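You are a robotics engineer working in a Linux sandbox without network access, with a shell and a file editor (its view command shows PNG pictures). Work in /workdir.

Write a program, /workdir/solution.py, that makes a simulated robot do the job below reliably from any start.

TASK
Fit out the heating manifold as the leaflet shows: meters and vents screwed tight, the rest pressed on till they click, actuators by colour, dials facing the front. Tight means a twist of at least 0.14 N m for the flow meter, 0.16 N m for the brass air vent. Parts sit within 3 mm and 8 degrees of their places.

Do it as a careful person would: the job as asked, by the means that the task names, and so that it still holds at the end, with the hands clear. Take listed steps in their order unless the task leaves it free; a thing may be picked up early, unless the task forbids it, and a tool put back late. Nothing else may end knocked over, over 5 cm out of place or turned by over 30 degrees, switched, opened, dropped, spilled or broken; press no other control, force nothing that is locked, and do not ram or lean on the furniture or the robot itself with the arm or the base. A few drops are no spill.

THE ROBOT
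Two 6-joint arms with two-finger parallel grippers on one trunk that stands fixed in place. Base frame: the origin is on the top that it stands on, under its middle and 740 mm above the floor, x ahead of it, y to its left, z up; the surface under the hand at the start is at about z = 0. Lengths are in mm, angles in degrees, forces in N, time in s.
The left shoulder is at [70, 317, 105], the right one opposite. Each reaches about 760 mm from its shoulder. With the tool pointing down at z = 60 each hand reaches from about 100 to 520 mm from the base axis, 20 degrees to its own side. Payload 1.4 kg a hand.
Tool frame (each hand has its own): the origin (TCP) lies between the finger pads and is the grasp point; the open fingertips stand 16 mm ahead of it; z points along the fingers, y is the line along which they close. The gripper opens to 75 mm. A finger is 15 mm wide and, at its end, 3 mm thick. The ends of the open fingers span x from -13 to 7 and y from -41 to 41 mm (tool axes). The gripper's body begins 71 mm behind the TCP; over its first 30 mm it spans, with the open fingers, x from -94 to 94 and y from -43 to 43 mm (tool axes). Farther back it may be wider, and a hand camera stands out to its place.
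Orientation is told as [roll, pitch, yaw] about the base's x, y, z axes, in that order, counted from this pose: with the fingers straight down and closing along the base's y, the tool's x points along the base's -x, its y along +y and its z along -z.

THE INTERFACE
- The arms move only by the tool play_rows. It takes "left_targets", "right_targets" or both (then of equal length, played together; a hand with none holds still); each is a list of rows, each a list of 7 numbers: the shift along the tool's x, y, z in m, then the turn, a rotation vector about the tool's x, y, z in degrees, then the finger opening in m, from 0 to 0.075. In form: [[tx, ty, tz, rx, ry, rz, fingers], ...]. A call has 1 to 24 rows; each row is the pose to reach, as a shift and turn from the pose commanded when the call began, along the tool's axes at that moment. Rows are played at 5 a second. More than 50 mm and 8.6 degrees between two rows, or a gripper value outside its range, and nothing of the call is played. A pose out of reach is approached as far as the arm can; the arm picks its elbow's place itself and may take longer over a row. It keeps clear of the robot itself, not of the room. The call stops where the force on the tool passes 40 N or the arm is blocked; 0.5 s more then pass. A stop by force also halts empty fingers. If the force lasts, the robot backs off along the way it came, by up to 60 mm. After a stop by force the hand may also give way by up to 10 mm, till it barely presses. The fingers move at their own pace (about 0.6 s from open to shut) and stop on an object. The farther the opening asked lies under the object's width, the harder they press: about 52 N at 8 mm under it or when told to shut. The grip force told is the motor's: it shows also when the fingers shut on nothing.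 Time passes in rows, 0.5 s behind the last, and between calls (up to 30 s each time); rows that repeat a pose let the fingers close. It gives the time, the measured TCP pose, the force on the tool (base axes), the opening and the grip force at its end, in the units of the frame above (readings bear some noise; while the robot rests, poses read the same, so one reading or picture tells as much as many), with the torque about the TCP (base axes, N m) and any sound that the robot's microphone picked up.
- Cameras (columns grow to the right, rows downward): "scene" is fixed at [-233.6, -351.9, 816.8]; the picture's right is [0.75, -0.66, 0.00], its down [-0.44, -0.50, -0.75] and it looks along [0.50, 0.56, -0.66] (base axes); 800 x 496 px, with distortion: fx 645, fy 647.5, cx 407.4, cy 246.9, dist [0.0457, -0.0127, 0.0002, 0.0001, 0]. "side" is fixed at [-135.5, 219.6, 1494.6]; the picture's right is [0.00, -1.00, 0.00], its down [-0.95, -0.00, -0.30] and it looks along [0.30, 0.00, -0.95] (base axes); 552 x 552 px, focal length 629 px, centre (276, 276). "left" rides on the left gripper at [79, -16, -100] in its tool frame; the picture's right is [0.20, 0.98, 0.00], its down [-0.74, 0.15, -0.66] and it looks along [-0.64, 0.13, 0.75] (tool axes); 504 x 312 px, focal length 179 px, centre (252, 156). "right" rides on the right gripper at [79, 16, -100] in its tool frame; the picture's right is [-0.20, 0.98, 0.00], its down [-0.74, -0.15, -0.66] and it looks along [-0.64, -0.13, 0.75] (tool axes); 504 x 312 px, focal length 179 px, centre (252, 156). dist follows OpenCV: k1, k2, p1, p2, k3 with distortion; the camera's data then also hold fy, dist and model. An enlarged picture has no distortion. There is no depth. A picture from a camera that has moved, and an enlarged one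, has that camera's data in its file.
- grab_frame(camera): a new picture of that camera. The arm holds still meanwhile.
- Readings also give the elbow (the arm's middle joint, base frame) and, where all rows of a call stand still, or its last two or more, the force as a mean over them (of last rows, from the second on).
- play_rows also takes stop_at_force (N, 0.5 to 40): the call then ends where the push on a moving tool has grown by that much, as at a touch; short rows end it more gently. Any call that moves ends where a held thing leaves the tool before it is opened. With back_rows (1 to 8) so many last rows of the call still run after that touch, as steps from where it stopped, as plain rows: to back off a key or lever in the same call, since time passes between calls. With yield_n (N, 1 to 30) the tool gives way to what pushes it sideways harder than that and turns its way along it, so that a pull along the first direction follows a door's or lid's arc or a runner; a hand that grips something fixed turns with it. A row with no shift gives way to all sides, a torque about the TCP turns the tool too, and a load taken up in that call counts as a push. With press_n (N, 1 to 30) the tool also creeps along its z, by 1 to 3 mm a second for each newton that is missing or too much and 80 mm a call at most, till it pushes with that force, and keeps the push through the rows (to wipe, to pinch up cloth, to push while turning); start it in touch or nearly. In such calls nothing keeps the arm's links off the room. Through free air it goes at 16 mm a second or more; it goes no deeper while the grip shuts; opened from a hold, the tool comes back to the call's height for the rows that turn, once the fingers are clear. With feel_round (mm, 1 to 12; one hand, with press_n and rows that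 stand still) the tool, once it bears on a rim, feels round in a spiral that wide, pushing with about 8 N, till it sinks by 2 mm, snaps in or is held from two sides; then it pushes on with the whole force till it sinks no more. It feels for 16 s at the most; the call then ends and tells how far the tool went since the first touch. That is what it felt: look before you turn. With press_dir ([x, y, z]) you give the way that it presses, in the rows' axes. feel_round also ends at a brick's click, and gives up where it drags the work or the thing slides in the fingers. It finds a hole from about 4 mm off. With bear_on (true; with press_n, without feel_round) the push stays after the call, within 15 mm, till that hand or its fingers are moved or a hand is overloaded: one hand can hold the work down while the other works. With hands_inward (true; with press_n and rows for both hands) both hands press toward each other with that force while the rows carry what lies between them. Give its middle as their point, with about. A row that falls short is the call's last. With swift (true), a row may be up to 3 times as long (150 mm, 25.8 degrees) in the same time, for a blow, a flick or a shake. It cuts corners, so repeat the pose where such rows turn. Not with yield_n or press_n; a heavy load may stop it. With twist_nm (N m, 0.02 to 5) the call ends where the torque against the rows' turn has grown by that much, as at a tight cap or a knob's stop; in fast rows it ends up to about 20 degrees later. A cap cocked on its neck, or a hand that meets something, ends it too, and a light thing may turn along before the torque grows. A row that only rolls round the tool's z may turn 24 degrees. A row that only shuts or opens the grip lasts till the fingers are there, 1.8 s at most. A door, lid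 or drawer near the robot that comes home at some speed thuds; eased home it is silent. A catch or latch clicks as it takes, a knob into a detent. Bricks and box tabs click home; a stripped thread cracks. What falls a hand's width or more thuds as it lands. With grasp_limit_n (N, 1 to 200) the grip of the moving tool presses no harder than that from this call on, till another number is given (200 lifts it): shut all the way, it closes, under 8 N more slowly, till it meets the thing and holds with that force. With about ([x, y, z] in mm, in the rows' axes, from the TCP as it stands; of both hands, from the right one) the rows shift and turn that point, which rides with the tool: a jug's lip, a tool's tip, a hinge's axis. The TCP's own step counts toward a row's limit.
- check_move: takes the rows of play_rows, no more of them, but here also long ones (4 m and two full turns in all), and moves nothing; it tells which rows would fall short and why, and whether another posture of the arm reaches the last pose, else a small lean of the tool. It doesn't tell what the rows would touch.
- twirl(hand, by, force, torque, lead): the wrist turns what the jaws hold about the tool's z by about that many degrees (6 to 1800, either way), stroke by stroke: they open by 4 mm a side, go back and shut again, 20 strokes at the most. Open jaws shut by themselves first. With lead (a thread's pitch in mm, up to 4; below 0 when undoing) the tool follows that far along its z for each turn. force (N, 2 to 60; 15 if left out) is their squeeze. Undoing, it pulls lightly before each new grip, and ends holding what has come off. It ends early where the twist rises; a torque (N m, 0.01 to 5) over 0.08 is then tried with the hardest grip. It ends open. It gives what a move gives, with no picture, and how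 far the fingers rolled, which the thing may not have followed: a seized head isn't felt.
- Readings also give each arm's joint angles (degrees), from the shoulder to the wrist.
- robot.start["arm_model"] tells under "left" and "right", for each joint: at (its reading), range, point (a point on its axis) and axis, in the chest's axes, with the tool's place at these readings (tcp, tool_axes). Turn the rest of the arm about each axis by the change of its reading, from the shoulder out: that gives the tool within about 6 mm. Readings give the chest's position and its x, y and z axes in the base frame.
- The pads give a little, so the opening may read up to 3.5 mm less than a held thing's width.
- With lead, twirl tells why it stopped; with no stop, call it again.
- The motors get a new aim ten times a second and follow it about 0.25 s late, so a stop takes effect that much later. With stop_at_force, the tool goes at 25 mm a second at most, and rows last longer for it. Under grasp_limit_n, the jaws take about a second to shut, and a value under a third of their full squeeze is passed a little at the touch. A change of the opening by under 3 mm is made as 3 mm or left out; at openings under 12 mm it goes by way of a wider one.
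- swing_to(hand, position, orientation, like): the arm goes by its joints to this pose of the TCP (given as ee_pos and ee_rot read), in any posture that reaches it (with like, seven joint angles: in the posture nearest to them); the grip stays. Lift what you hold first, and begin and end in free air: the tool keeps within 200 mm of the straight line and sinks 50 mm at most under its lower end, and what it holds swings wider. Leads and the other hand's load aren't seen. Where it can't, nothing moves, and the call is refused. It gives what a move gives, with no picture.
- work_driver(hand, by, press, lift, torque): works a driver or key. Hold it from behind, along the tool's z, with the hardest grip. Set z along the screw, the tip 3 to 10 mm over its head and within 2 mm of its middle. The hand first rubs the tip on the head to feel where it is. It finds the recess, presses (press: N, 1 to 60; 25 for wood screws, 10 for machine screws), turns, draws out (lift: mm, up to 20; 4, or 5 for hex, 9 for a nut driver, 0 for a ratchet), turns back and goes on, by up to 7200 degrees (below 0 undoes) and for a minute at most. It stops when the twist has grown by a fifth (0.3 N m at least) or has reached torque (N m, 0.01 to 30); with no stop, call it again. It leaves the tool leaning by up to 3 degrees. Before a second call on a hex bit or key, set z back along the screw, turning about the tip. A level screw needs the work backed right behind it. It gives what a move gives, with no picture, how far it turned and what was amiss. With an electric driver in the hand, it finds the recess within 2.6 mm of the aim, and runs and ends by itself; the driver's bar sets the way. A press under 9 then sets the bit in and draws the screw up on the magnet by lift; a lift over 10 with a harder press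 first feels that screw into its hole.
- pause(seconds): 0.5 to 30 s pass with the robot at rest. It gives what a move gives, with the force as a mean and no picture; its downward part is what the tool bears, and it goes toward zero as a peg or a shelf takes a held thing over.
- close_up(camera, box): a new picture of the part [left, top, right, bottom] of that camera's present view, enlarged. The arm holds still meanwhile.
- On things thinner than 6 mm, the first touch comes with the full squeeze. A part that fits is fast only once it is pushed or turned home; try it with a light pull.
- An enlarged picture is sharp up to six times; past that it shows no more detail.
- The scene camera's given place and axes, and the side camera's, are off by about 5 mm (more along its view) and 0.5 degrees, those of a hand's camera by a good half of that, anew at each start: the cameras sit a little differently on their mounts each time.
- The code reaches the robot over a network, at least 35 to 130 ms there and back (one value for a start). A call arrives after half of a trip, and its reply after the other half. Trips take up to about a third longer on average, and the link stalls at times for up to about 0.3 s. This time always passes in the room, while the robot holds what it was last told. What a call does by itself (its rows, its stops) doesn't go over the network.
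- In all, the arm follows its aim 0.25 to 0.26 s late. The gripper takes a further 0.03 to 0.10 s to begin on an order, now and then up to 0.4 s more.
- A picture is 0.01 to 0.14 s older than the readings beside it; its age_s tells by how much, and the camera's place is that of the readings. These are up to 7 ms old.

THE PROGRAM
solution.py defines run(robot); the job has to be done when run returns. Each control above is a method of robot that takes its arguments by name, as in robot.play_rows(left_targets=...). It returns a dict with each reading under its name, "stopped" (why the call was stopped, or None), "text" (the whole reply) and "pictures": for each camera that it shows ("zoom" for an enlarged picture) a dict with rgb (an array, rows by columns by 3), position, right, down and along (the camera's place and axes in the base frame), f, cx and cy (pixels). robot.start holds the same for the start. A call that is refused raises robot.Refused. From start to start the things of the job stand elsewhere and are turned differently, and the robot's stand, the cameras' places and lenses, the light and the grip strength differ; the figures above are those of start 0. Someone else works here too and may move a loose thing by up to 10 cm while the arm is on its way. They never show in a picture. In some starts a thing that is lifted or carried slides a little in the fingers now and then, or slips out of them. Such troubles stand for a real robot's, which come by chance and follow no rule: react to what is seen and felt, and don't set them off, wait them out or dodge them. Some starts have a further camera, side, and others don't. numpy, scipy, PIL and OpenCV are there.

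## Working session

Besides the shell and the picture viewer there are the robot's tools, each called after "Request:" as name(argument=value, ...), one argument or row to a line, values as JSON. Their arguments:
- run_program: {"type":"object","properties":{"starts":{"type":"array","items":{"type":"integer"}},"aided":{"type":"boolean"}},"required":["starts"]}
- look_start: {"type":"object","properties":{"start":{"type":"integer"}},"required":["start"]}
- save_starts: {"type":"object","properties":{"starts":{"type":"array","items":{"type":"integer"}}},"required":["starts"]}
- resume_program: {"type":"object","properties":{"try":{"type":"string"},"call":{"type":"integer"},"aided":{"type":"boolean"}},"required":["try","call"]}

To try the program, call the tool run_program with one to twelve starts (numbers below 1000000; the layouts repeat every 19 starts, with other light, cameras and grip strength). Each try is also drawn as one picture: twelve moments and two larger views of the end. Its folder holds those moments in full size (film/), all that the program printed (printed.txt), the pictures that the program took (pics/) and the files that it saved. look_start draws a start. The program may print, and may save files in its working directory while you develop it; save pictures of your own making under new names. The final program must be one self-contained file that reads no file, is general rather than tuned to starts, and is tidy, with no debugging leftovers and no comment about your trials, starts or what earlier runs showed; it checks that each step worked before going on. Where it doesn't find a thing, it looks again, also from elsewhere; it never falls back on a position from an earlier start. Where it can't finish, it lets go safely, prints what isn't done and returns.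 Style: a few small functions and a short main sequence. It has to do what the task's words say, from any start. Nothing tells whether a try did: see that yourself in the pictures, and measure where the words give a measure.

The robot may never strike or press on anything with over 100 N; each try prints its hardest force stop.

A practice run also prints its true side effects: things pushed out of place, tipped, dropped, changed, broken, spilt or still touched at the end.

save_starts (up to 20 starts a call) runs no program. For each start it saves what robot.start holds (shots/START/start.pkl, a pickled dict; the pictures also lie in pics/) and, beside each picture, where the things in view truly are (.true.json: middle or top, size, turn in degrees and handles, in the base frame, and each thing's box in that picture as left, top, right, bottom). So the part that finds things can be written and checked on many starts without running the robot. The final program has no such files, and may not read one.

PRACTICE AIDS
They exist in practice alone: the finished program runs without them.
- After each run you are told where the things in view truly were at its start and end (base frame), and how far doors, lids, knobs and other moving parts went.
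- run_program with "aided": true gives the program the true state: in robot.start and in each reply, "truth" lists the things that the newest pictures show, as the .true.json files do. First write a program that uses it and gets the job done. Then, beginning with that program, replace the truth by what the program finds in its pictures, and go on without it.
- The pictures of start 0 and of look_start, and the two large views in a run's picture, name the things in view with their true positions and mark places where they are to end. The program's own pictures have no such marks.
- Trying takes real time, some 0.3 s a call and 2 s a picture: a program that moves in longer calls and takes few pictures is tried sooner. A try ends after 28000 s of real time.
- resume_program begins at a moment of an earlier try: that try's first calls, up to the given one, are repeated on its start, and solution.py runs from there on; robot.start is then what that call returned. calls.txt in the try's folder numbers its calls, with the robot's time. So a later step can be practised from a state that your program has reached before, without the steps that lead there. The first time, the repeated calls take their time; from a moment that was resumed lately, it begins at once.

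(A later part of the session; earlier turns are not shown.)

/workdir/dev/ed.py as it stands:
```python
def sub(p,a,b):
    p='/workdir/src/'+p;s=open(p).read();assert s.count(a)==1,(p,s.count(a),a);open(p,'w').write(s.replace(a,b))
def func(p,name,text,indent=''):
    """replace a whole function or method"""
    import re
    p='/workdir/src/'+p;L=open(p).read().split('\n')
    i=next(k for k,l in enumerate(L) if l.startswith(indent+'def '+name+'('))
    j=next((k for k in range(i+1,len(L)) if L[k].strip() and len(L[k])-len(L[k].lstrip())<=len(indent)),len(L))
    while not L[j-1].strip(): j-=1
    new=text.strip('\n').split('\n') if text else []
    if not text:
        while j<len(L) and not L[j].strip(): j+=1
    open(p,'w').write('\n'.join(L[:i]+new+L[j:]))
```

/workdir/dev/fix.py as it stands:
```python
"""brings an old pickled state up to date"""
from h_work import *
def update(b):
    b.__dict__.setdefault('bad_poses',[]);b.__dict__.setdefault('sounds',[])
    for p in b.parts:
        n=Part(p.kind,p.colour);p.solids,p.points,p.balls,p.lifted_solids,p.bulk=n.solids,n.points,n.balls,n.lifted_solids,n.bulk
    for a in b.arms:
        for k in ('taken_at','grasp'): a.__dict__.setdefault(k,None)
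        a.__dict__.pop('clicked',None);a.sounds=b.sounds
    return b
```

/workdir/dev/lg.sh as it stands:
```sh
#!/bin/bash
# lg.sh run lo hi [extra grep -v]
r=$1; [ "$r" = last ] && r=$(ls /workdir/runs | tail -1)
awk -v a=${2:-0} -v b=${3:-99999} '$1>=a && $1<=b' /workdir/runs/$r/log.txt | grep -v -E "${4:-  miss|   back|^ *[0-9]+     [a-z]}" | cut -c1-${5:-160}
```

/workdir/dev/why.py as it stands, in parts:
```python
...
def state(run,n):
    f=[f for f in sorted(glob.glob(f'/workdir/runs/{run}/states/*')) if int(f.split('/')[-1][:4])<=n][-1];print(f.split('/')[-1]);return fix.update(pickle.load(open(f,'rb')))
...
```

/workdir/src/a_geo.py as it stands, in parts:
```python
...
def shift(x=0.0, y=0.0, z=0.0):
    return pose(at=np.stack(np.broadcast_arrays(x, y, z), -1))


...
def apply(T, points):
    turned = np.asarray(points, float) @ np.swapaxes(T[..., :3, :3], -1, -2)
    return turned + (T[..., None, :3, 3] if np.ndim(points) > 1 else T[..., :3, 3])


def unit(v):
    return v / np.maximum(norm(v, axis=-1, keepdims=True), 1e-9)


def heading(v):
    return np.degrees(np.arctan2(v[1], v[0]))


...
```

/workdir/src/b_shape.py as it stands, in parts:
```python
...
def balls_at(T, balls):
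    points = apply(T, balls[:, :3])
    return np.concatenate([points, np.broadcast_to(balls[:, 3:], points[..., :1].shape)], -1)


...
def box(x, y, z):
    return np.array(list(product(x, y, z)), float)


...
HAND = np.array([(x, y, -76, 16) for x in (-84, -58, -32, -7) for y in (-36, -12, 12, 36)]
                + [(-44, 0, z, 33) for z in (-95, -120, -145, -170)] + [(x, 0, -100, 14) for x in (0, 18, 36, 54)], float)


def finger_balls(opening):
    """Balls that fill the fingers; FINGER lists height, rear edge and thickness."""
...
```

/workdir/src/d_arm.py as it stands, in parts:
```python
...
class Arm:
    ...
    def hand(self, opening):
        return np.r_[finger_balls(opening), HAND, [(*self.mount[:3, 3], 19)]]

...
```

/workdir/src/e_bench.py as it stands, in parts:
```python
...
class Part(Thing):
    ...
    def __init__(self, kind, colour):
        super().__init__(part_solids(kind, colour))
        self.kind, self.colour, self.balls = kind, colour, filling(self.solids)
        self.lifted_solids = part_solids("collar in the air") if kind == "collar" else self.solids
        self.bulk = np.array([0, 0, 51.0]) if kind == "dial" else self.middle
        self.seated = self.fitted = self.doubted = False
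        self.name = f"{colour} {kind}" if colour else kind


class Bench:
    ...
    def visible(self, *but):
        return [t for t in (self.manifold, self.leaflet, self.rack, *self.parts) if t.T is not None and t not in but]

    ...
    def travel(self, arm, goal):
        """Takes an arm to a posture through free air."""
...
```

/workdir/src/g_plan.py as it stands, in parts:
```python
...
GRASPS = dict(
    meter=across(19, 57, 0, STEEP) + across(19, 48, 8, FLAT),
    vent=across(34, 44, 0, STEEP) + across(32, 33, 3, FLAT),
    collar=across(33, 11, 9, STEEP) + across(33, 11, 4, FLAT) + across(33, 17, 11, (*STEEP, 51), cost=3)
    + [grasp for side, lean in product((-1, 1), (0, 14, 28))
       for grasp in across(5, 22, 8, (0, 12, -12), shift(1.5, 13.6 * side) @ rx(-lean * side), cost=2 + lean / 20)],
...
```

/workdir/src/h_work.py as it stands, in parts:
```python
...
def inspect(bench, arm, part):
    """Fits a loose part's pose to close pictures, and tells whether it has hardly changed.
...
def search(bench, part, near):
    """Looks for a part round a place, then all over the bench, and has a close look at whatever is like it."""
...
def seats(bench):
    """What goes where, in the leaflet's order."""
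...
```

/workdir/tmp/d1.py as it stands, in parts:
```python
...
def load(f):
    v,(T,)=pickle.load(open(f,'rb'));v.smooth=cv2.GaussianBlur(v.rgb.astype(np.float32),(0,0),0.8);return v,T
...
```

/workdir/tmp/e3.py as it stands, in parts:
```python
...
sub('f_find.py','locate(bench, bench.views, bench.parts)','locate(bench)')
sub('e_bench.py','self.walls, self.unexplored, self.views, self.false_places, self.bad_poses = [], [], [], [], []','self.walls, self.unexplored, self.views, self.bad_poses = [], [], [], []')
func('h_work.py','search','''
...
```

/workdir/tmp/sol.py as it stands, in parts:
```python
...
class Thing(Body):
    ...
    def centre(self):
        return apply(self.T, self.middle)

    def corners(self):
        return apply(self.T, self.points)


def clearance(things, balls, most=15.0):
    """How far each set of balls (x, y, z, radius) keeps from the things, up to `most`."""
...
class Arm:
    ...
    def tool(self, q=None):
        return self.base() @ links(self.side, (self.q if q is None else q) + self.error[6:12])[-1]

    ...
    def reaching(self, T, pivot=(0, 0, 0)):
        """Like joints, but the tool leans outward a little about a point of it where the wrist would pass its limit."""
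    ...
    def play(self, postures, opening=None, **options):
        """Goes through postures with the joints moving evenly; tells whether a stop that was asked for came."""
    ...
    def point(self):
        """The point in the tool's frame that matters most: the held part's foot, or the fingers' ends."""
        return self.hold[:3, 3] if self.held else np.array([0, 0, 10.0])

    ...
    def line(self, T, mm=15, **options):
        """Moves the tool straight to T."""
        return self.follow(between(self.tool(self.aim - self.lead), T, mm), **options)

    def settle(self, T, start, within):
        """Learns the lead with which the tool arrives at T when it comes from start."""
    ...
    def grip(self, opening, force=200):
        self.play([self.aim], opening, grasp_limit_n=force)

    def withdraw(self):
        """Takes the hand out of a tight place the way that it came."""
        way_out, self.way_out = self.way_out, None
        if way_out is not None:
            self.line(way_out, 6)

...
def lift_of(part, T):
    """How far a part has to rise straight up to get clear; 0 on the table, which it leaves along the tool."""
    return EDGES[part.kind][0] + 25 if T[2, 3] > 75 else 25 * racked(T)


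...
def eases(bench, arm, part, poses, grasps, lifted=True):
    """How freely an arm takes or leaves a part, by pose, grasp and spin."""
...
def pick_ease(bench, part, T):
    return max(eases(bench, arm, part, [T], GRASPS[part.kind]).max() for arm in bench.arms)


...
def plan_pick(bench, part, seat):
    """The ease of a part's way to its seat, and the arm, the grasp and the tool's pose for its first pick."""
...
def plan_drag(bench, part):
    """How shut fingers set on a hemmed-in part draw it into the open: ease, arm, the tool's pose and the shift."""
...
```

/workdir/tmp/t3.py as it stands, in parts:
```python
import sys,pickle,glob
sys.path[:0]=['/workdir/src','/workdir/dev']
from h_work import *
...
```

View /workdir/tmp/s.png

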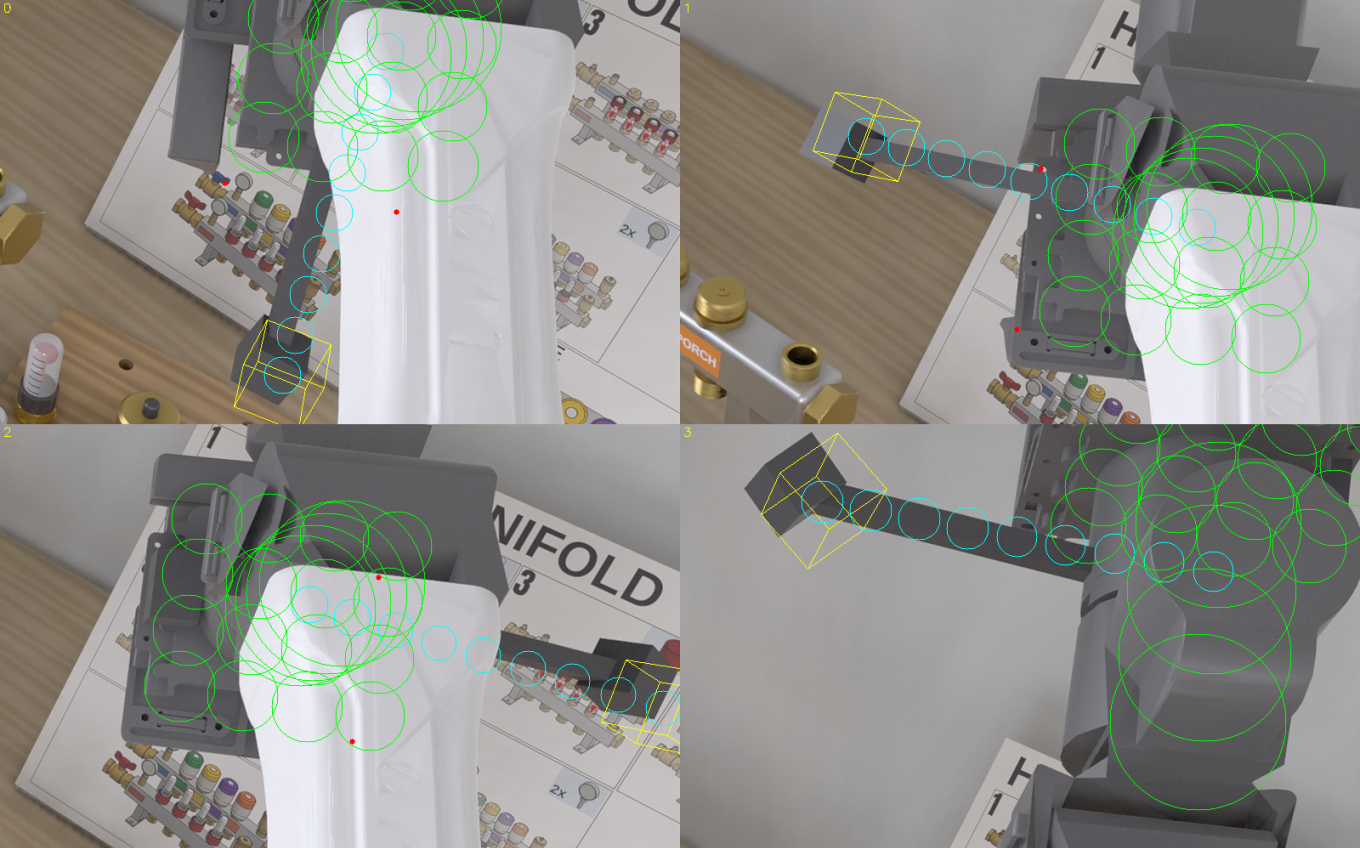

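```bash
cd /workdir; cat > tmp/t4.py <<'EOF'
import sys;sys.path[:0]=['/workdir/src','/workdir/dev']
from h_work import *
import pickle,fix,time
for L in range(19):
    b=fix.update(pickle.load(open(f'tmp/L{L}.pkl','rb')));S=seats(b);out='';o2=''
    for name,seat in S:
        sp=[p for p in b.parts if p.name==name and not p.fitted and p.T is not None]
        if not sp: out+='   --';continue
        p=max(sp,key=lambda p:pick_ease(b,p,p.T));e=plan_pick(b,p,seat)[0]
        if e<4 and not lift_of(p,p.T): d=plan_drag(b,p)[0];out+=f' {max(e,-9):.0f}/{max(d,-9):.0f}'.rjust(5)
        else: out+=f'{max(e,-9):5.0f}'
        p.T=seat;p.fitted=p.seated=True
        G=[g for g in GRASPS[p.kind] if g.steep and not g.cost];o2+=f'{max(eases(b,a,p,[seat],G,lifted=False).max() for a in b.arms):3.0f}'
    print(f'{L:2d}',out,'|',o2,flush=True)
EOF
python tmp/t4.py > tmp/before.txt 2>&1 &
sleep 3; cat > tmp/e1.py <<'EOF'
import sys;sys.path[:0]=['/workdir/dev']
from ed import *
sub('b_shape.py','''(-95, -120, -145, -170)] + [(x, 0, -100, 14) for x in (0, 18, 36, 54)], float)
''','''(-95, -120, -145, -170)], float)
CAMERA_HOUSING = np.insert(box((-7, 7), (-7, 7), (-23, -9)), 3, 8.5, axis=1)
''')
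sub('d_arm.py','''        return np.r_[finger_balls(opening), HAND, [(*self.mount[:3, 3], 19)]]''','''        housing = balls_at(self.mount, CAMERA_HOUSING)
        return np.r_[finger_balls(opening), HAND, housing, np.linspace((0, 0, -113, 13), housing.mean(0), 6)[:-1]]''')
sub('e_bench.py','''np.array([0, 0, 51.0]) if kind == "dial" else self.middle''','''np.array([0, 0, dict(dial=51, handle=8).get(kind, self.middle[2])])''')
EOF
python tmp/e1.py; python tmp/t4.py > tmp/after.txt 2>&1; wait; paste -d'\n' tmp/before.txt tmp/after.txt
```

```text
 0    10   12   12   12    8    7    7    8   12   10   10    7   10   10 -9/7    9    8    7 |  11 11 11 11  9  9  9  9 11  8 10  7  7  8  5  8  9 11
 0    10   12   12   12    8    7    8    8   12   10    9    6   10   10 -9/7    9    8    7 |  11 11 11 11  9  9  9  9 11  8 10  7  7  8  5  8  9 11
 1    12   12   12   12    8    8    7    7   12   11 -9/1 1/-4    5   10    9  3/8   10    7 |  11 11 11 11  9  9  9  9 11 10 10  8  7  8  7  8  8 11
 1    12   12   12   12    8    8    7    8   12   11 -9/1 1/-4 2/10   10   10 -9/8   10    7 |  11 11 11 11  9  9  9  9 11 10 10  8  7  8  7  8  8 11
 2    12   12   12   12    8    8    8    6   11   12    5    7   12    7    8    7   10    7 |  11 11 11 11  9  9  9  9 11 11 11 10 10 10  8  8 10 11
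 2    12   12   12   12    8    8    8    6   11   12    5    7   12    7    8    7   10    7 |  11 11 11 11  9  9  9  9 11 11 11 10 10 10  8  8 10 11
 3    12   12   12   12    6    6    6    8   12   12   12    7   10    8    8  2/9 -1/7 -9/7 |  11 11 11 11  9  9  9  9 11 11 10 10 10 10  7  8 -0 11
 3    12   12   12   12    6    6    6    8   12   12   12    7   10    8    7 -9/9 -1/7 -1/7 |  11 11 11 11  9  9  9  9 11 11 10 10 10 10  7  8 -0 11
 4    11   11   11   11    8    8    6   --   12   11   11    6    6    8    8    8    7  3/7 |  11 11 11 11  9  9  9 11 11 10  7  7 10  8  8 10 11
 4    11   11   11   11    8    8    6   --   12   11   11    6    6   10    8    8    7  3/7 |  11 11 11 11  9  9  9 11 11 10  7  7 10  8  8 10 11
 5    12   10   10   12    8    8    6    6   11   10   11   11    7   11    8    8    8    7 |  11 11 11 11  9  9  9  9 11 11 11 10 10 10  8  8 10 11
 5    12   10   10   12    8    8    6    6   11   10   12   11    7   11    8    8    8    7 |  11 11 11 11  9  9  9  9 11 11 11 10 10 10  8  8 10 11
 6    12   12   12   12    6    8    6    6   12   12 -3/5    8   10   10    6 -9/7   10    8 |  11 11 11 11  9  9  9  9 11 11 11 10 10 10  8  8 10 11
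 6    12   12   12   12    6    8    6    6   12   12 -3/5    7   10   10    7 -9/8   10    8 |  11 11 11 11  9  9  9  9 11 11 11 10 10 10  8  8 10 11
 7    12   12   12   12    8    8    6  4/8   12   11   12   10   10    7    8    8    8 -2/7 |  11 11 11 11  9  9  9  9 11 11 11 10  9 10  8  8 10 11
 7    12   12   12   12    8    8    6    5   12   11   12   10   10    9    8    8    8  0/7 |  11 11 11 11  9  9  9  9 11 11 11 10  9 10  8  8 10 11
 8    12   12   12   12    8    8    8    6   12   11   12    7    7   11    8    9   11    8 |  11 11 11 11  9  9  9  9 11 10 11 10 10 10  8  8 10 11
 8    12   12   12   12    8    8    8    6   12   11   12    7    7   11    8    9   11    8 |  11 11 11 11  9  9  9  9 11 10 11 10 10 10  8  8 10 11
 9    12   11   12   11    8    8    7    6   12   11    8    6   10    8    8    9   10    8 |  11 11 11 11  9  9  9  9 11 10 10  5  7  7  5  8  5 11
 9    12   11   12   11    8    8    7    6   12   11    8    6   10    8    8    9   10    8 |  11 11 11 11  9  9  9  9 11 10 10  5  7  7  5  8  5 11
10    12   12   12   10    8    8    8    8   12   11    8    7    7   11    8    7    8  0/8 |  11 11 11 11  9  9  9  9 11 10 11 10 10 10  8  8 10 11
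10    12   12   12   10    8    8    8    8   12   11    8    7    7   11    8    7    7  0/8 |  11 11 11 11  9  9  9  9 11 10 11 10 10 10  8  8 10 11
11    12   12   12   12    6    7    8    6   12   12   11    7    7   10    9    7    8    8 |  11 11 11 11  9  9  9  9 11 11 10 10 10 10  8  8  3 11
11    12   12   12   12    6    8    8    6   12   12   11    7    7   10    9    8    8    8 |  11 11 11 11  9  9  9  9 11 11 10 10 10 10  8  8  3 11
12    12   12   12   12    6    6    6    6   12   12    7    8    7   11   10    8   11   10 |  11 11 11 11  9  9  9  9 11 11 11 10 10 10  8  8 10 11
12    12   12   12   12    6    6    6    6   12   12    7    7    7   11   10    8   11   10 |  11 11 11 11  9  9  9  9 11 11 11 10 10 10  8  8 10 11
13    12   12   12   12    8    8    6    6   12   11   11    7    7   11    8    8    8    6 |  11 11 11 11  9  9  9  9 11 11 11 10 10 10  8  8 10 11
13    12   12   12   12    8    8    6    6   12   11   11    7    7   11    8    8    8    6 |  11 11 11 11  9  9  9  9 11 11 11 10 10 10  8  8 10 11
14    12   11   12   12    6    8    6    4   12   12   11    9    9    7    8    7    9    6 |  11 11 11 11  9  9  9  9 11 11 10 10 10  9  8  8-98 11
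14    12   11   12   12    6    8    6    4   12   12   11    9   10    7    8    7    9    6 |  11 11 11 11  9  9  9  9 11 11 10 10 10  9  8  8-98 11
15    12   11   12   12    6    8    8    6   12   11 -0/10   10    8   10    9    8    9    7 |  11 11 11 11  9  9  9  9 11 11 10 10  9  8  8  8  3 11
15    12   11   12   12    6    8    8    6   12   11 -0/10   10    9   10   10    8    9    7 |  11 11 11 11  9  9  9  9 11 11 10 10  9  8  8  8  3 11
16    12   12   12   12    8    8    8    8   12   12 3/10    9   10   10    8    9    8 -9/5 |  11 11 11 11  9  9  9  9 11 11 11 10 10 10  8  8 10 11
16    12   12   12   12    8    8    8    8   12   12 3/10    9   10   10    8    9    8 -9/5 |  11 11 11 11  9  9  9  9 11 11 11 10 10 10  8  8 10 11
17    12   12   12   12    8    6    6    6   12   12   11    8   10   12    8    8   10    6 |  11 11 11 11  9  9  9  9 11 11 11 10 11 10  8  8 10 11
17    12   12   12   12    8    6    6    6   12   12   12    8   10   12    8    8   10    6 |  11 11 11 11  9  9  9  9 11 11 11 10 11 10  8  8 10 11
18    11   11   11   11    8    8    8    6   12   11   11    7   10   10    8    6    7  0/8 |  11 11 11 11  9  9  9  9 11 10 10 10  7  4  8  8 10 11
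18    11   11   11   11    8    8    8    6   12   11   11    7   10   10    8    6    7  0/8 |  11 11 11 11  9  9  9  9 11 10 10 10  7  4  8  8 10 11
```

```bash
cd /workdir; cat > dev/drags.py <<'EOF'
import sys,glob,re
for r in sorted(sum((glob.glob(f'/workdir/runs/{p}*') for p in sys.argv[1:]),[])):
    try: L=open(r+'/log.txt').read().split('\n')
    except OSError: continue
    for i,l in enumerate(L):
        if 'dragged' in l and 'dragged' not in L[i+1]:
            j=i
            while 'dragged' in L[j-1]: j-=1
            ins=[x for x in L[i+1:i+5] if 'inspect' in x]
            n=re.search(r'inspect (\D+) -?\d',ins[0]).group(1) if ins else '?'
            m=re.findall(r'\[.*?\]',L[j]);z=[re.search(r' z (\S+)',x).group(1) for x in L[j:i+1]]
            print(r.split('/')[-1][:3],r.split('start')[-1],l[:4],n.ljust(16),'for',m[1],'went',re.findall(r'\[.*?\]',l)[0],'z',*z,'off',re.findall(r'\[.*?\]',ins[-1])[0] if ins else '','LOST' if any('not where' in x for x in L[i+1:i+5]) else '')
EOF
python dev/drags.py 04[3-7] 052 | cut -c1-150 | awk '{k=$1$2; c[k]++; if (c[k]<8) print}'
```

```text
043 19  565 collar           for [32.9 12.   0. ] went [30.5 12.5 -4.3] z -11.05 off [-7.7 -7.5  0.9] 
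043 19  579 collar           for [17.5 30.3  0. ] went [18.3 27.6 -5.2] z -11.83 off [ -4.2 -10.6  -0.6] 
043 19  595 collar           for [-61.1 -22.2   0. ] went [-70.4 -33.5 -19. ] z -16.43 off [13.7  2.4 -0. ] 
043 19  609 collar           for [35.  0.  0.] went [30.9 -0.7 -4. ] z -10.99 off [ 15.9 -10.3  -1.5] 
043 19  623 collar           for [26.8 22.5  0. ] went [25.2 21.4 -4.2] z -8.63 off [ -2.2 -11.2   0.1] 
043 19  637 collar           for [26.8 22.5  0. ] went [25.3 20.9 -4. ] z -11.19 off [ 11.5 -12.6   0. ] 
043 19  651 collar           for [-32.5 -56.3   0. ] went [-31.4 -57.2  -8.4] z -15.48 off [-13.6  -9.8   0.3] 
043 20  478 collar           for [-11.3  64.    0. ] went [-14.3  59.6  -4. ] z -10.72 off [ 5.7 -1.8 -0.1] 
043 20  490 collar           for [35.  0.  0.] went [31.5 -4.  -3.1] z -7.37 off [ 5.7 -2.3 -0.3] 
043 20  504 collar           for [26.8 22.5  0. ] went [22.8 17.3 -4.4] z -11.94 off [9.1 0.2 0.2] 
043 20  518 collar           for [17.5 30.3  0. ] went [14.4 27.2 -3.4] z -10.68 off [-2.6  0.7  0. ] 
043 20  532 collar           for [-32.5  56.3   0. ] went [-32.6  52.9  -5.4] z -12.35 off [ 0.5 -0.9  0. ] 
043 20  547 collar           for [ 6.1 34.5  0. ] went [ 6.  31.5 -5.2] z -13.07 off [-4.  -1.9 -0.1] 
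043 20  561 collar           for [-17.5  30.3   0. ] went [-18.5  28.1  -5.6] z -12.15 off [ 4.5 -0.1 -0.1] 
043 22 1265 collar           for [35.  0.  0.] went [30.9  2.  -4.7] z -11.11 off [-11.8   3.2   0.1] 
043 22 1283 collar           for [-65.   0.   0.] went [-64.1   1.4  -8.1] z -10.86 off [ 9.7 -9.5 -0.4] 
043 22 1298 collar           for [ 6.1 34.5  0. ] went [ 3.1 34.8 -5.4] z -11.86 off [-2.2  0.6  0.1] 
043 22 1314 collar           for [-6.1 34.5  0. ] went [-7.1 32.3 -4.5] z -8.52 off [ 5.9 -0.5 -0.1] 
043 22 1328 collar           for [ 6.1 34.5  0. ] went [ 5.3 33.3 -3.4] z -12.06 off [ 5.3 -2.4 -0.1] 
043 22 1342 collar           for [-17.5  30.3   0. ] went [-16.5  30.2  -3.5] z -11.35 off [-1.   0.3 -0.1] 
043 22 1356 collar           for [-35.   0.   0.] went [-33.2  -0.7  -2.8] z -9.77 off [5.1 0.  0. ] 
043 23  706 collar           for [32.9 12.   0. ] went [30.2 11.2 -4. ] z -11.56 off [-10.6   1.7   1.5] 
043 23  720 collar           for [-61.1  22.2   0. ] went [-61.1  20.9  -3.4] z -9.79 off [16.1 -2.3  0.3] 
043 23  734 collar           for [35.  0.  0.] went [32.9  1.6 -3.2] z -8.49 off [-9.7 -4.5  0.8] 
043 23  746 collar           for [35.  0.  0.] went [32.9  0.8 -4.4] z -5.99 off [-10.3  -7.2  -0.1] 
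043 23  761 collar           for [-32.9  12.    0. ] went [-33.4  10.8 -10.5] z -16.95 off [ -4.6 -11.4  -0. ] 
043 23  775 collar           for [35.  0.  0.] went [32.5 -0.  -4.4] z -11.73 off [-1.6 -2.1  0. ] 
043 23  790 collar           for [ 6.1 34.5  0. ] went [ 4.7 30.5 -5.3] z -12.46 off [-5.6  4.   0. ] 
044 19 1136 blue handle      for [-61.1 -22.2   0. ] went [-50.4 -17.   -2.8] z 0.15 off [ 3.5  3.2 -0.8] 
044 21  617 collar           for [ 17.5 -30.3   0. ] went [ 15.5 -23.9  -7.5] z -7.71 off [ 3.9 -7.4 -0.4] LOST
044 21  728 collar           for [-52.5 -90.9   0. ] went [-53.6 -86.1  -5.4] z -7.20 off [-1.8 -0.2 -0. ] LOST
044 21  764 collar           for [-11.3 -64.    0. ] went [-12.1 -58.3  -5.5] z -7.50 off [-0.2 -0.2  0.1] LOST
044 21  801 collar           for [-11.3 -64.    0. ] went [-15.2 -60.6  -6.3] z -8.23 off [ 6.6 -2.4  0.1] LOST
044 21  837 collar           for [ 11.3 -64.    0. ] went [  7.2 -60.7  -5.2] z -7.09 off [-0.2 -0.2  0. ] LOST
044 21  876 collar           for [ 17.5 -30.3   0. ] went [ 10.2 -29.2 -19.9] z -16.20 off [-2.9 14.3  3. ] LOST
044 21  918 collar           for [ 26.8 -22.5   0. ] went [ 22.2 -18.8 -11.2] z -5.62 off [6.9 0.2 0.1] LOST
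044 22 1364 red handle       for [35.  0.  0.] went [ 3.8 -1.5 -0.4] z -0.36 off [ 0.3  0.8 -0.6] 
044 22 1378 red handle       for [35.  0.  0.] went [ 5.9 -2.4 -0.1] z 0.76 off [ 0.8  0.5 -0.5] 
044 22 1392 red handle       for [35.  0.  0.] went [ 3.7 -1.4 -0.6] z 0.40 off [ 0.5  0.7 -0.1] 
044 22 1406 red handle       for [35.  0.  0.] went [ 3.7 -1.2 -0.4] z 0.28 off [ 0.3  0.8 -0.2] 
044 22 1420 red handle       for [35.  0.  0.] went [ 3.7 -1.3 -0.6] z -0.16 off [ 0.4  0.9 -0.5] 
044 22 1434 red handle       for [35.  0.  0.] went [ 6.  -1.5 -0.1] z 0.66 off [ 0.4  0.7 -0.4] 
044 22 1448 red handle       for [35.  0.  0.] went [ 3.5 -1.8 -0.9] z -0.17 off [ 0.5  1.  -0.4] 
045 25  924 green actuator   for [ 6.1 34.5  0. ] went [ 6.2 22.8  2.2] z 2.86 off [-3.6 -5.5 -0.4] LOST
045 25  965 green actuator   for [11.3 64.   0. ] went [ 14.9  89.6 -13.9] z -15.70 -14.60 -13.82 off [-11.9  -1.3  -0.6] LOST
045 25 1457 red handle       for [-32.5  56.3   0. ] went [-22.3  49.3   0.6] z 0.71 off [ 0.8 -3.3  0.3] 
045 25 1473 red handle       for [-32.5  56.3   0. ] went [-26.5  47.6   0.3] z 4.02 off [-1.9  3.1 -1.2] 
045 26 1331 dial             for [26.8 22.5  0. ] went [34.6 24.8 -6.8] z -1.44 -6.68 off [-14.4 -12.9  -0.4] LOST
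045 26 1370 dial             for [26.8 22.5  0. ] went [24.2 20.2 -3.7] z -3.99 off [13.1 -5.7 -0. ] LOST
045 26 1407 dial             for [17.5 30.3  0. ] went [11.6 25.4  0.1] z -0.07 off [-0.2 -4.7 -0.1] 
045 26 1421 dial             for [ 32.9 -12.    0. ] went [ 24.4 -14.5   0.7] z 2.44 off [-7.5  0.   0.3] 
045 26 1436 dial             for [26.8 22.5  0. ] went [19.  15.4  0.3] z -1.71 off [ 0.6 -0.5  1.3] 
045 29 1434 dial             for [35.  0.  0.] went [27.1 -1.6  0.4] z -2.45 off [-0.4  0.8 -0.3] 
047 41  128 dial             for [35.  0.  0.] went [40.   1.  -4.5] z -1.15 -6.07 off [-35.8  -2.4   0.4] 
047 41  142 dial             for [35.  0.  0.] went [24.8 -3.2 -1.3] z -5.18 off [-22.6   3.3   0.8] 
047 42  223 dial             for [ -6.1 -34.5   0. ] went [ -5.9 -32.2   0.3] z -1.88 -1.91 off [ 1.7  0.7 -1. ] 
047 45  192 dial             for [32.9 12.   0. ] went [37.6 13.3 -7.8] z -1.16 -7.66 off [-28.8 -10.7   0.9] 
047 45  208 dial             for [32.9 12.   0. ] went [32.1  8.4  1. ] z -0.81 off [-30.6  -7.3   0.4] 
047 45  225 dial             for [26.8 22.5  0. ] went [21.2 19.3 -3.3] z -4.93 off [-0.2 -3.3  0.1] 
047 45  244 dial             for [26.8 22.5  0. ] went [23.3 13.5 -2.8] z -1.48 off [-20.7 -14.2  -0.3] 
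047 45  265 dial             for [35.  0.  0.] went [23.8 -1.   0.9] z -0.66 off [-0.1 -2.6 -0.2] 
052 58  856 green actuator   for [11.3 64.   0. ] went [14.4 58.7 -8.9] z -7.70 off [  3.5 -13.3  -7. ] LOST
052 58  904 green actuator   for [ 6.1 34.5  0. ] went [ 6.  23.4 -0.1] z -1.63 off [-0.6 -0.7  0.2] 
052 58  918 green actuator   for [17.5 30.3  0. ] went [15.3 23.   0.2] z -0.93 off [-0.6  0.1  0.2] 
052 58 1060 purple actuator  for [35.  0.  0.] went [32.3  4.4 -8.4] z -8.93 off [-27.4   5.    1.4] 
052 58 1078 purple actuator  for [ 32.9 -12.    0. ] went [ 30.2 -11.2  -1.6] z -4.24 off [-0.8  0.5 -0.5] 
052 58 1293 red handle       for [-61.1 -22.2   0. ] went [-71.2 -30.7  -8. ] z -17.21 -14.65 -7.52 off [-0.1  0.3 -0.1] LOST
052 58 1355 red handle       for [-26.8  22.5   0. ] went [-44.5  38.1 -17. ] z 1.78 -12.51 -15.08 off [ 35.3 -19.7   0.4] 
052 60 1255 red handle       for [35.  0.  0.] went [42.5  0.4 -8.1] z 0.28 -8.11 off [-1.4  0.1  0.8] 
052 60 1356 dial             for [-61.1  22.2   0. ] went [-60.2  27.8  -0.4] z -4.89 -4.86 off [ 1.8  1.2 -0.6] 
052 60 1370 dial             for [-26.8 -22.5   0. ] went [-21.6 -23.5  -0.3] z -5.40 off [-0.3 -0.  -0.8] 
052 60 1384 dial             for [-26.8 -22.5   0. ] went [-19.9 -20.6  -0. ] z -4.51 off [-0.6 -2.  -0.4] 
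052 60 1509 dial             for [ 6.1 34.5  0. ] went [ 5.8 30.4 -8.5] z -7.85 off [ -2.9 -29.5   0.9] 
052 60 1525 dial             for [ 6.1 34.5  0. ] went [ 6.  28.  -9.2] z -8.77 off [ -3.8 -27.5   1. ] 
052 60 1544 dial             for [ 6.1 34.5  0. ] went [ 3.1 31.4 -0.6] z -6.01 -5.82 off [ 4.4 -4.3 -1.2] 
052 61 1474 dial             for [-17.5 -30.3   0. ] went [-13.9 -24.5  -0.1] z -2.35 off [ 0.4  1.  -0.8] 
```

```bash
cd /workdir; cat > tmp/t5.py <<'EOF'
import sys,glob,re,pickle;sys.path[:0]=['/workdir/src','/workdir/dev']
from h_work import *
import fix
for r in sorted(sum((glob.glob(f'/workdir/runs/{p}*') for p in sys.argv[1:]),[])):
    try: L=open(r+'/log.txt').read().split('\n')
    except OSError: continue
    n_=0
    for i,l in enumerate(L):
        if 'dragged' in l and 'dragged' not in L[i+1]:
            j=i
            while 'dragged' in L[j-1]: j-=1
            ins=[x for x in L[i+1:i+5] if 'inspect' in x]
            if not ins: continue
            n=re.search(r'inspect (\D+) -?\d',ins[0]).group(1)
            if n=='collar': continue
            n_+=1
            if n_>8: break
            # state after the drag: arm pose is the withdrawn one, with the drag's orientation
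            c=int(l[:4]);F=[f for f in sorted(glob.glob(r+'/states/*')) if c<int(f.split('/')[-1][:4])<=c+8]
            if not F: continue
            b=fix.update(pickle.load(open(F[0],'rb')));a=min(b.arms,key=lambda a:a.opening);T=a.tool()
            m=np.array(re.findall(r'\[(.*?)\]',L[j])[1].split(),float);d=T[:3,:3].T@unit(m)
            print(r.split('start')[-1],l[:4],n.ljust(15),f'up in tool x {T[2,0]:5.2f} y {T[2,1]:5.2f}  move in tool {d.round(1)}','z',*[re.search(r' z (\S+)',x).group(1) for x in L[j:i+1]],'off',re.findall(r'\[.*?\]',ins[-1])[0],re.findall(r'\[.*?\]',L[j])[-1])
EOF
python tmp/t5.py 04[4-7] 052 | cut -c1-170
```

```text
19 1136 blue handle     up in tool x -0.09 y  0.62  move in tool [ 0.1 -0.8 -0.6] z 0.15 off [ 3.5  3.2 -0.8] [1.2, 0.3, 2.3]
22 1364 red handle      up in tool x  0.03 y  0.31  move in tool [-0.5 -0.8 -0.3] z -0.36 off [ 0.3  0.8 -0.6] [-3.1, 1.1, 6.7]
22 1378 red handle      up in tool x  0.03 y  0.30  move in tool [-0.5 -0.8 -0.3] z 0.76 off [ 0.8  0.5 -0.5] [-3.4, 0.3, 8.0]
22 1392 red handle      up in tool x  0.04 y  0.31  move in tool [-0.5 -0.8 -0.3] z 0.40 off [ 0.5  0.7 -0.1] [-2.8, 1.6, 7.1]
22 1406 red handle      up in tool x  0.04 y  0.30  move in tool [-0.5 -0.8 -0.3] z 0.28 off [ 0.3  0.8 -0.2] [-2.4, 0.8, 7.4]
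22 1420 red handle      up in tool x  0.04 y  0.31  move in tool [-0.5 -0.8 -0.3] z -0.16 off [ 0.4  0.9 -0.5] [-3.6, 0.5, 7.7]
22 1434 red handle      up in tool x  0.03 y  0.30  move in tool [-0.5 -0.8 -0.3] z 0.66 off [ 0.4  0.7 -0.4] [-1.5, 0.6, 6.8]
22 1448 red handle      up in tool x  0.04 y  0.30  move in tool [-0.5 -0.8 -0.3] z -0.17 off [ 0.5  1.  -0.4] [-3.5, 1.3, 9.1]
22 1462 red handle      up in tool x  0.04 y  0.30  move in tool [-0.5 -0.8 -0.3] z 0.29 off [ 0.6  1.2 -0.3] [-4.6, 1.2, 6.4]
25 1457 red handle      up in tool x  0.10 y -0.23  move in tool [-1.  -0.  -0.1] z 0.71 off [ 0.8 -3.3  0.3] [1.2, -1.3, 2.7]
25 1473 red handle      up in tool x -0.79 y  0.00  move in tool [ 0.6 -0.  -0.8] z 4.02 off [-1.9  3.1 -1.2] [0.7, -2.8, -0.1]
26 1407 dial            up in tool x -0.12 y -0.18  move in tool [ 0.5  0.9 -0.2] z -0.07 off [-0.2 -4.7 -0.1] [-3.3, -0.5, 0.9]
26 1421 dial            up in tool x -0.48 y -0.34  move in tool [-0.7  0.7  0.2] z 2.44 off [-7.5  0.   0.3] [-4.9, 0.3, 0.9]
26 1436 dial            up in tool x  0.03 y  0.02  move in tool [-0.8 -0.6 -0. ] z -1.71 off [ 0.6 -0.5  1.3] [-1.9, -1.3, 2.8]
29 1434 dial            up in tool x  0.17 y  0.00  move in tool [-0.5 -0.9 -0.1] z -2.45 off [-0.4  0.8 -0.3] [-5.3, 0.5, 0.5]
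41  128 dial            up in tool x -0.34 y  0.28  move in tool [ 0.4 -0.8 -0.4] z -1.15 -6.07 off [-35.8  -2.4   0.4] [-1.7, -0.8, 3.1]
41  142 dial            up in tool x -0.02 y  0.24  move in tool [-0.2 -1.  -0.2] z -5.18 off [-22.6   3.3   0.8] [-1.8, 0.0, -1.3]
42  223 dial            up in tool x  0.08 y  0.24  move in tool [-0.5 -0.8 -0.2] z -1.88 -1.91 off [ 1.7  0.7 -1. ] [-0.7, 2.5, 3.3]
45  192 dial            up in tool x -0.13 y -0.15  move in tool [-0.2  1.  -0.1] z -1.16 -7.66 off [-28.8 -10.7   0.9] [-4.4, -0.2, 1.5]
45  208 dial            up in tool x -0.14 y -0.14  move in tool [-0.2  1.  -0.1] z -0.81 off [-30.6  -7.3   0.4] [-5.2, 0.9, -1.3]
45  225 dial            up in tool x  0.16 y  0.10  move in tool [-0.7 -0.6 -0.2] z -4.93 off [-0.2 -3.3  0.1] [-5.0, -1.5, -0.1]
45  244 dial            up in tool x -0.57 y -0.17  move in tool [ 0.4  0.8 -0.4] z -1.48 off [-20.7 -14.2  -0.3] [-3.3, -1.0, -0.3]
45  265 dial            up in tool x  0.21 y  0.07  move in tool [-0.2 -1.  -0.1] z -0.66 off [-0.1 -2.6 -0.2] [-3.1, -0.4, 2.9]
58  904 green actuator  up in tool x -0.02 y -0.41  move in tool [-0.9  0.3 -0.1] z -1.63 off [-0.6 -0.7  0.2] [-0.9, -3.2, 1.6]
58  918 green actuator  up in tool x  0.20 y -0.36  move in tool [-0.9 -0.4 -0.1] z -0.93 off [-0.6  0.1  0.2] [-1.5, -2.6, 1.1]
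58 1060 purple actuator up in tool x  0.39 y  0.14  move in tool [-0.5  0.9 -0.1] z -8.93 off [-27.4   5.    1.4] [-2.5, -1.1, -0.4]
58 1078 purple actuator up in tool x  0.04 y  0.19  move in tool [-0.9  0.3  0. ] z -4.24 off [-0.8  0.5 -0.5] [-2.4, -1.0, 0.9]
58 1355 red handle      up in tool x -0.01 y -0.18  move in tool [-0.8  0.6 -0.1] z 1.78 -12.51 -15.08 off [ 35.3 -19.7   0.4] [3.4, -0.3, 4.2]
60 1255 red handle      up in tool x  0.00 y  0.03  move in tool [-0.2 -1.  -0. ] z 0.28 -8.11 off [-1.4  0.1  0.8] [-5.6, 3.4, 13.5]
60 1356 dial            up in tool x  0.08 y  0.22  move in tool [ 0.9 -0.3 -0. ] z -4.89 -4.86 off [ 1.8  1.2 -0.6] [2.9, -0.2, 4.6]
60 1370 dial            up in tool x  0.01 y  0.00  move in tool [-0.8 -0.6 -0. ] z -5.40 off [-0.3 -0.  -0.8] [1.5, 0.8, 0.3]
60 1384 dial            up in tool x  0.01 y  0.03  move in tool [-0.2 -1.  -0. ] z -4.51 off [-0.6 -2.  -0.4] [1.0, 0.6, 2.9]
60 1509 dial            up in tool x -0.14 y -0.74  move in tool [-0.2  0.7 -0.7] z -7.85 off [ -2.9 -29.5   0.9] [0.6, -2.7, -0.7]
60 1525 dial            up in tool x -0.14 y -0.74  move in tool [-0.2  0.7 -0.7] z -8.77 off [ -3.8 -27.5   1. ] [0.2, -1.9, -0.7]
60 1544 dial            up in tool x -0.72 y  0.01  move in tool [-0.1  1.   0.1] z -6.01 -5.82 off [ 4.4 -4.3 -1.2] [1.0, -1.9, 4.5]
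60 1566 dial            up in tool x -0.59 y -0.49  move in tool [ 0.2  0.7 -0.7] z -4.35 off [ -2.5 -30.1   1. ] [-0.3, -2.1, -0.6]
61 1474 dial            up in tool x  0.03 y -0.01  move in tool [-1.  0. -0.] z -2.35 off [ 0.4  1.  -0.8] [-0.1, 1.5, 2.5]
```

```bash
cd /workdir; ls runs/052_start52/states | head -3; python - <<'EOF'
import sys;sys.path[:0]=['/workdir/dev']
from why import *
b=state('052_start52',140)
for p in b.parts:
    if p.kind in('dial','handle','actuator'): print(p.name,p.centre().round(),p.T[2,:3].round(1),clearance(b.visible(p),np.r_[apply(p.T,p.bulk),0][None,None],200).round())
EOF
```

```text
0120_meter.pkl
0120_survey.pkl
0131_meter.pkl
0131_meter.pkl
green actuator [290. 158.  26.] [-0.  0.  1.] [87.]
yellow actuator [448. 301.  21.] [-1. -0. -0.] [130.]
purple actuator [591.  36.  27.] [-0.  0.  1.] [47.]
orange actuator [436. 103.  22.] [-1. -0. -0.] [81.]
red handle [522.  34.   8.] [ 0.  1. -0.] [45.]
blue handle [228. 283.   8.] [0. 1. 0.] [104.]
dial [ 211. -198.    7.] [ 1.  0. -0.] [53.]
dial [ 145. -109.    6.] [ 1. -0. -0.] [92.]
```

```bash
cd /workdir; cat > dev/cfg.py <<'EOF'
import glob
states=glob.glob('/workdir/runs/052_start52/states/0120_survey.pkl')
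def exp(b,S):
    for part,arm in ((min((p for p in b.parts if p.kind=='dial'),key=lambda p:p.T[0,3]),b.arms[1]),(next(p for p in b.parts if p.name=='blue handle'),b.arms[0])):
        home=apply(part.T,part.bulk)+((0,30,0) if part.kind=='dial' else (40,0,0))
        for lx,ly,depth in [(0,0,5),(0,0,10),(25,0,5),(-25,0,5),(25,0,10),(0,10,5),(0,-10,10),(0,25,5),(0,-25,5),(0,25,10),(0,40,10),(15,15,5),(15,15,10)]:
          try:
            def at():
                top=apply(part.T,part.bulk);top[2]=part.corners()[:,2].max()
                return shift(*top)@rz(heading(top-arm.foot[:3,3]))@ry(-lx)@rx(ly)@DOWN@shift(z=-16)
            arm.grip(0,10);b.travel(arm,arm.reaching(at()@shift(z=-BACK)));inspect(b,arm,part);T=at();p0=apply(part.T,part.bulk)
            d=unit((home-p0)*(1,1,0))*35;move=shift(*d)
            arm.settle(T @ shift(z=-8), T @ shift(z=-22), 1.5);arm.line(shift(z=-depth)@T,3);s=apply(arm.tool(),arm.point());f=arm.reply[arm.name+'_ft_force']
            arm.line(shift(z=-depth)@move@T,4);g=apply(arm.tool(),arm.point())-s;z=arm.tool()[2,3]-T[2,3]
            arm.lead=np.zeros(6);arm.play([arm.q]);arm.way_out=shift(z=8)@arm.tool()@shift(z=-BACK);arm.withdraw()
            part.T=shift(*g[:2]/2)@part.T
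            for i in range(2):
                try: inspect(b,arm,part)
                except Lost: search(b,part,part.centre());break
                break
            m=apply(part.T,part.bulk)-p0
            log('EXP',part.name,lx,ly,depth,'move in tool',(T[:3,:3].T@unit(d)).round(1),'z0',s[2]-apply(T,arm.point())[2],'z',z,'f',f[2],'finger',g@unit(d),'part',m@unit(d))
          except Setback as x: log('EXP',lx,ly,depth,x)
EOF
```

```text
(no output)
```

Request:
resume_program(
  try="052_start52",
  call=120,
)

```text
start 52: the program ran to its end; ended at 715 s after 337 calls; force stops 0; side effects: none; picture: runs/056_start52/film.png
truly, at the start (base frame, mm): flow meter middle [324.0, -413.0, 53.0], turned -93.0 degrees; flow meter middle [321.0, -479.0, 53.0], turned -93.0 degrees; flow meter middle [317.0, -545.0, 53.0], turned -93.0 degrees; flow meter middle [388.0, -416.0, 53.0], turned -93.0 degrees; red locking collar middle [242.0, 394.0, 11.0], turned 169.0 degrees; red locking collar middle [21.0, 100.0, 11.0], turned -2.0 degrees; red locking collar middle [248.0, -124.0, 11.0], turned -103.0 degrees; red locking collar middle [332.0, 48.0, 11.0], turned -51.0 degrees; brass air vent middle [385.0, -482.0, 52.0], turned -93.0 degrees; brass air vent middle [381.0, -548.0, 52.0], turned -93.0 degrees; green actuator middle [282.0, 154.0, 26.0], turned -95.0 degrees; yellow actuator middle [441.0, 294.0, 21.0], turned 116.0 degrees; purple actuator middle [581.0, 33.0, 26.0], turned -125.0 degrees; orange actuator middle [428.0, 98.0, 21.0], turned 41.0 degrees; red valve handle middle [512.0, 31.0, 9.0], turned -114.0 degrees; blue valve handle middle [220.0, 279.0, 9.0], turned -114.0 degrees
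truly, at the end (base frame, mm): flow meter middle [324.0, -413.0, 53.0], turned -93.0 degrees; flow meter middle [321.0, -479.0, 53.0], turned -93.0 degrees; flow meter middle [317.0, -545.0, 53.0], turned -93.0 degrees; flow meter middle [388.0, -416.0, 53.0], turned -93.0 degrees; red locking collar middle [242.0, 394.0, 11.0], turned 169.0 degrees; red locking collar middle [21.0, 100.0, 11.0], turned -2.0 degrees; red locking collar middle [248.0, -124.0, 11.0], turned -103.0 degrees; red locking collar middle [332.0, 48.0, 11.0], turned -51.0 degrees; brass air vent middle [385.0, -482.0, 52.0], turned -93.0 degrees; brass air vent middle [381.0, -548.0, 52.0], turned -93.0 degrees; green actuator middle [282.0, 154.0, 26.0], turned -95.0 degrees; yellow actuator middle [441.0, 294.0, 21.0], turned 116.0 degrees; purple actuator middle [581.0, 33.0, 26.0], turned -125.0 degrees; orange actuator middle [428.0, 98.0, 21.0], turned 41.0 degrees; red valve handle middle [512.0, 31.0, 9.0], turned -114.0 degrees; blue valve handle middle [234.0, 278.0, 9.0], turned -115.0 degrees
```

```bash
cd /workdir; dev/lg.sh last 0 9999 | grep EXP | cut -c10-150
```

```text
dial 0 0 5 move in tool [-0.9  0.4  0. ] z0 -1.96 z -2.04 f 5.50 finger 14.35 part 2.36
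dial 0 0 10 move in tool [-0.9  0.4  0. ] z0 -2.71 z -2.16 f 8.20 finger 7.24 part -0.38
dial 25 0 5 move in tool [-0.8  0.4  0.4] z0 0.95 z 0.62 f 5.00 finger 29.81 part 13.40
dial -25 0 5 move in tool [-0.8  0.5 -0.4] z0 -0.78 z -3.78 f 1.80 finger 28.75 part 6.41
dial 25 0 10 move in tool [-0.7  0.6  0.3] z0 -0.02 z -0.39 f 9.60 finger 28.40 part 13.97
dial 0 10 5 move in tool [1.  0.1 0. ] z0 -2.07 z -1.65 f 2.30 finger 15.80 part 6.49
dial 0 -10 10 move in tool [ 0.2 -1.   0.2] z0 -2.73 z -8.00 f 8.80 finger 36.03 part -1.38
dial 0 25 5 move in tool [-0.3 -0.9 -0.4] z0 -1.81 z -1.92 f 4.60 finger 19.42 part 3.51
dial 0 -25 5 move in tool [ 0.8  0.6 -0.3] z0 -2.33 z -2.48 f 3.20 finger 22.32 part 1.76
dial 0 25 10 move in tool [-1.  -0.2 -0.1] z0 -2.42 z -2.01 f 6.70 finger 14.64 part 6.86
0 40 10 the hand is held up
dial 15 15 5 move in tool [ 0.9 -0.2 -0.3] z0 -0.27 z -3.28 f 5.10 finger 26.89 part 0.43
dial 15 15 10 move in tool [ 0.8 -0.4 -0.3] z0 -1.10 z -0.57 f 11.20 finger 11.92 part 0.85
blue handle 0 0 5 move in tool [-1.   0.1  0. ] z0 -0.89 z -1.00 f 5.30 finger 11.32 part 1.40
blue handle 0 0 10 move in tool [-1.   0.1  0. ] z0 -1.22 z -0.78 f 10.70 finger 3.70 part -1.61
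25 0 5 a pose is out of reach
blue handle -25 0 5 move in tool [-0.9  0.1 -0.4] z0 0.77 z -5.95 f 5.50 finger 25.04 part 0.13
25 0 10 a pose is out of reach
blue handle 0 10 5 move in tool [-1.   0.1  0. ] z0 -1.95 z -2.23 f 3.90 finger 15.31 part 1.45
blue handle 0 -10 10 move in tool [-1.   0.1 -0. ] z0 -1.44 z -0.84 f 10.80 finger 3.65 part -1.25
blue handle 0 25 5 move in tool [-1.  0.  0.] z0 -1.09 z -1.35 f 6.00 finger 17.02 part 1.41
blue handle 0 -25 5 move in tool [-1.   0.1 -0. ] z0 0.15 z -2.62 f 8.20 finger 25.57 part 2.52
blue handle 0 25 10 move in tool [-1.   0.1  0. ] z0 -0.95 z -1.77 f 11.30 finger 14.05 part 0.17
blue handle 0 40 10 move in tool [-1. -0. -0.] z0 0.87 z -8.32 f 5.60 finger 32.23 part 1.03
blue handle 15 15 5 move in tool [-1.   0.   0.3] z0 1.20 z 0.73 f 7.20 finger 6.21 part -1.06
blue handle 15 15 10 move in tool [-1.   0.1  0.3] z0 1.12 z 0.55 f 13.90 finger 3.02 part -0.41
```

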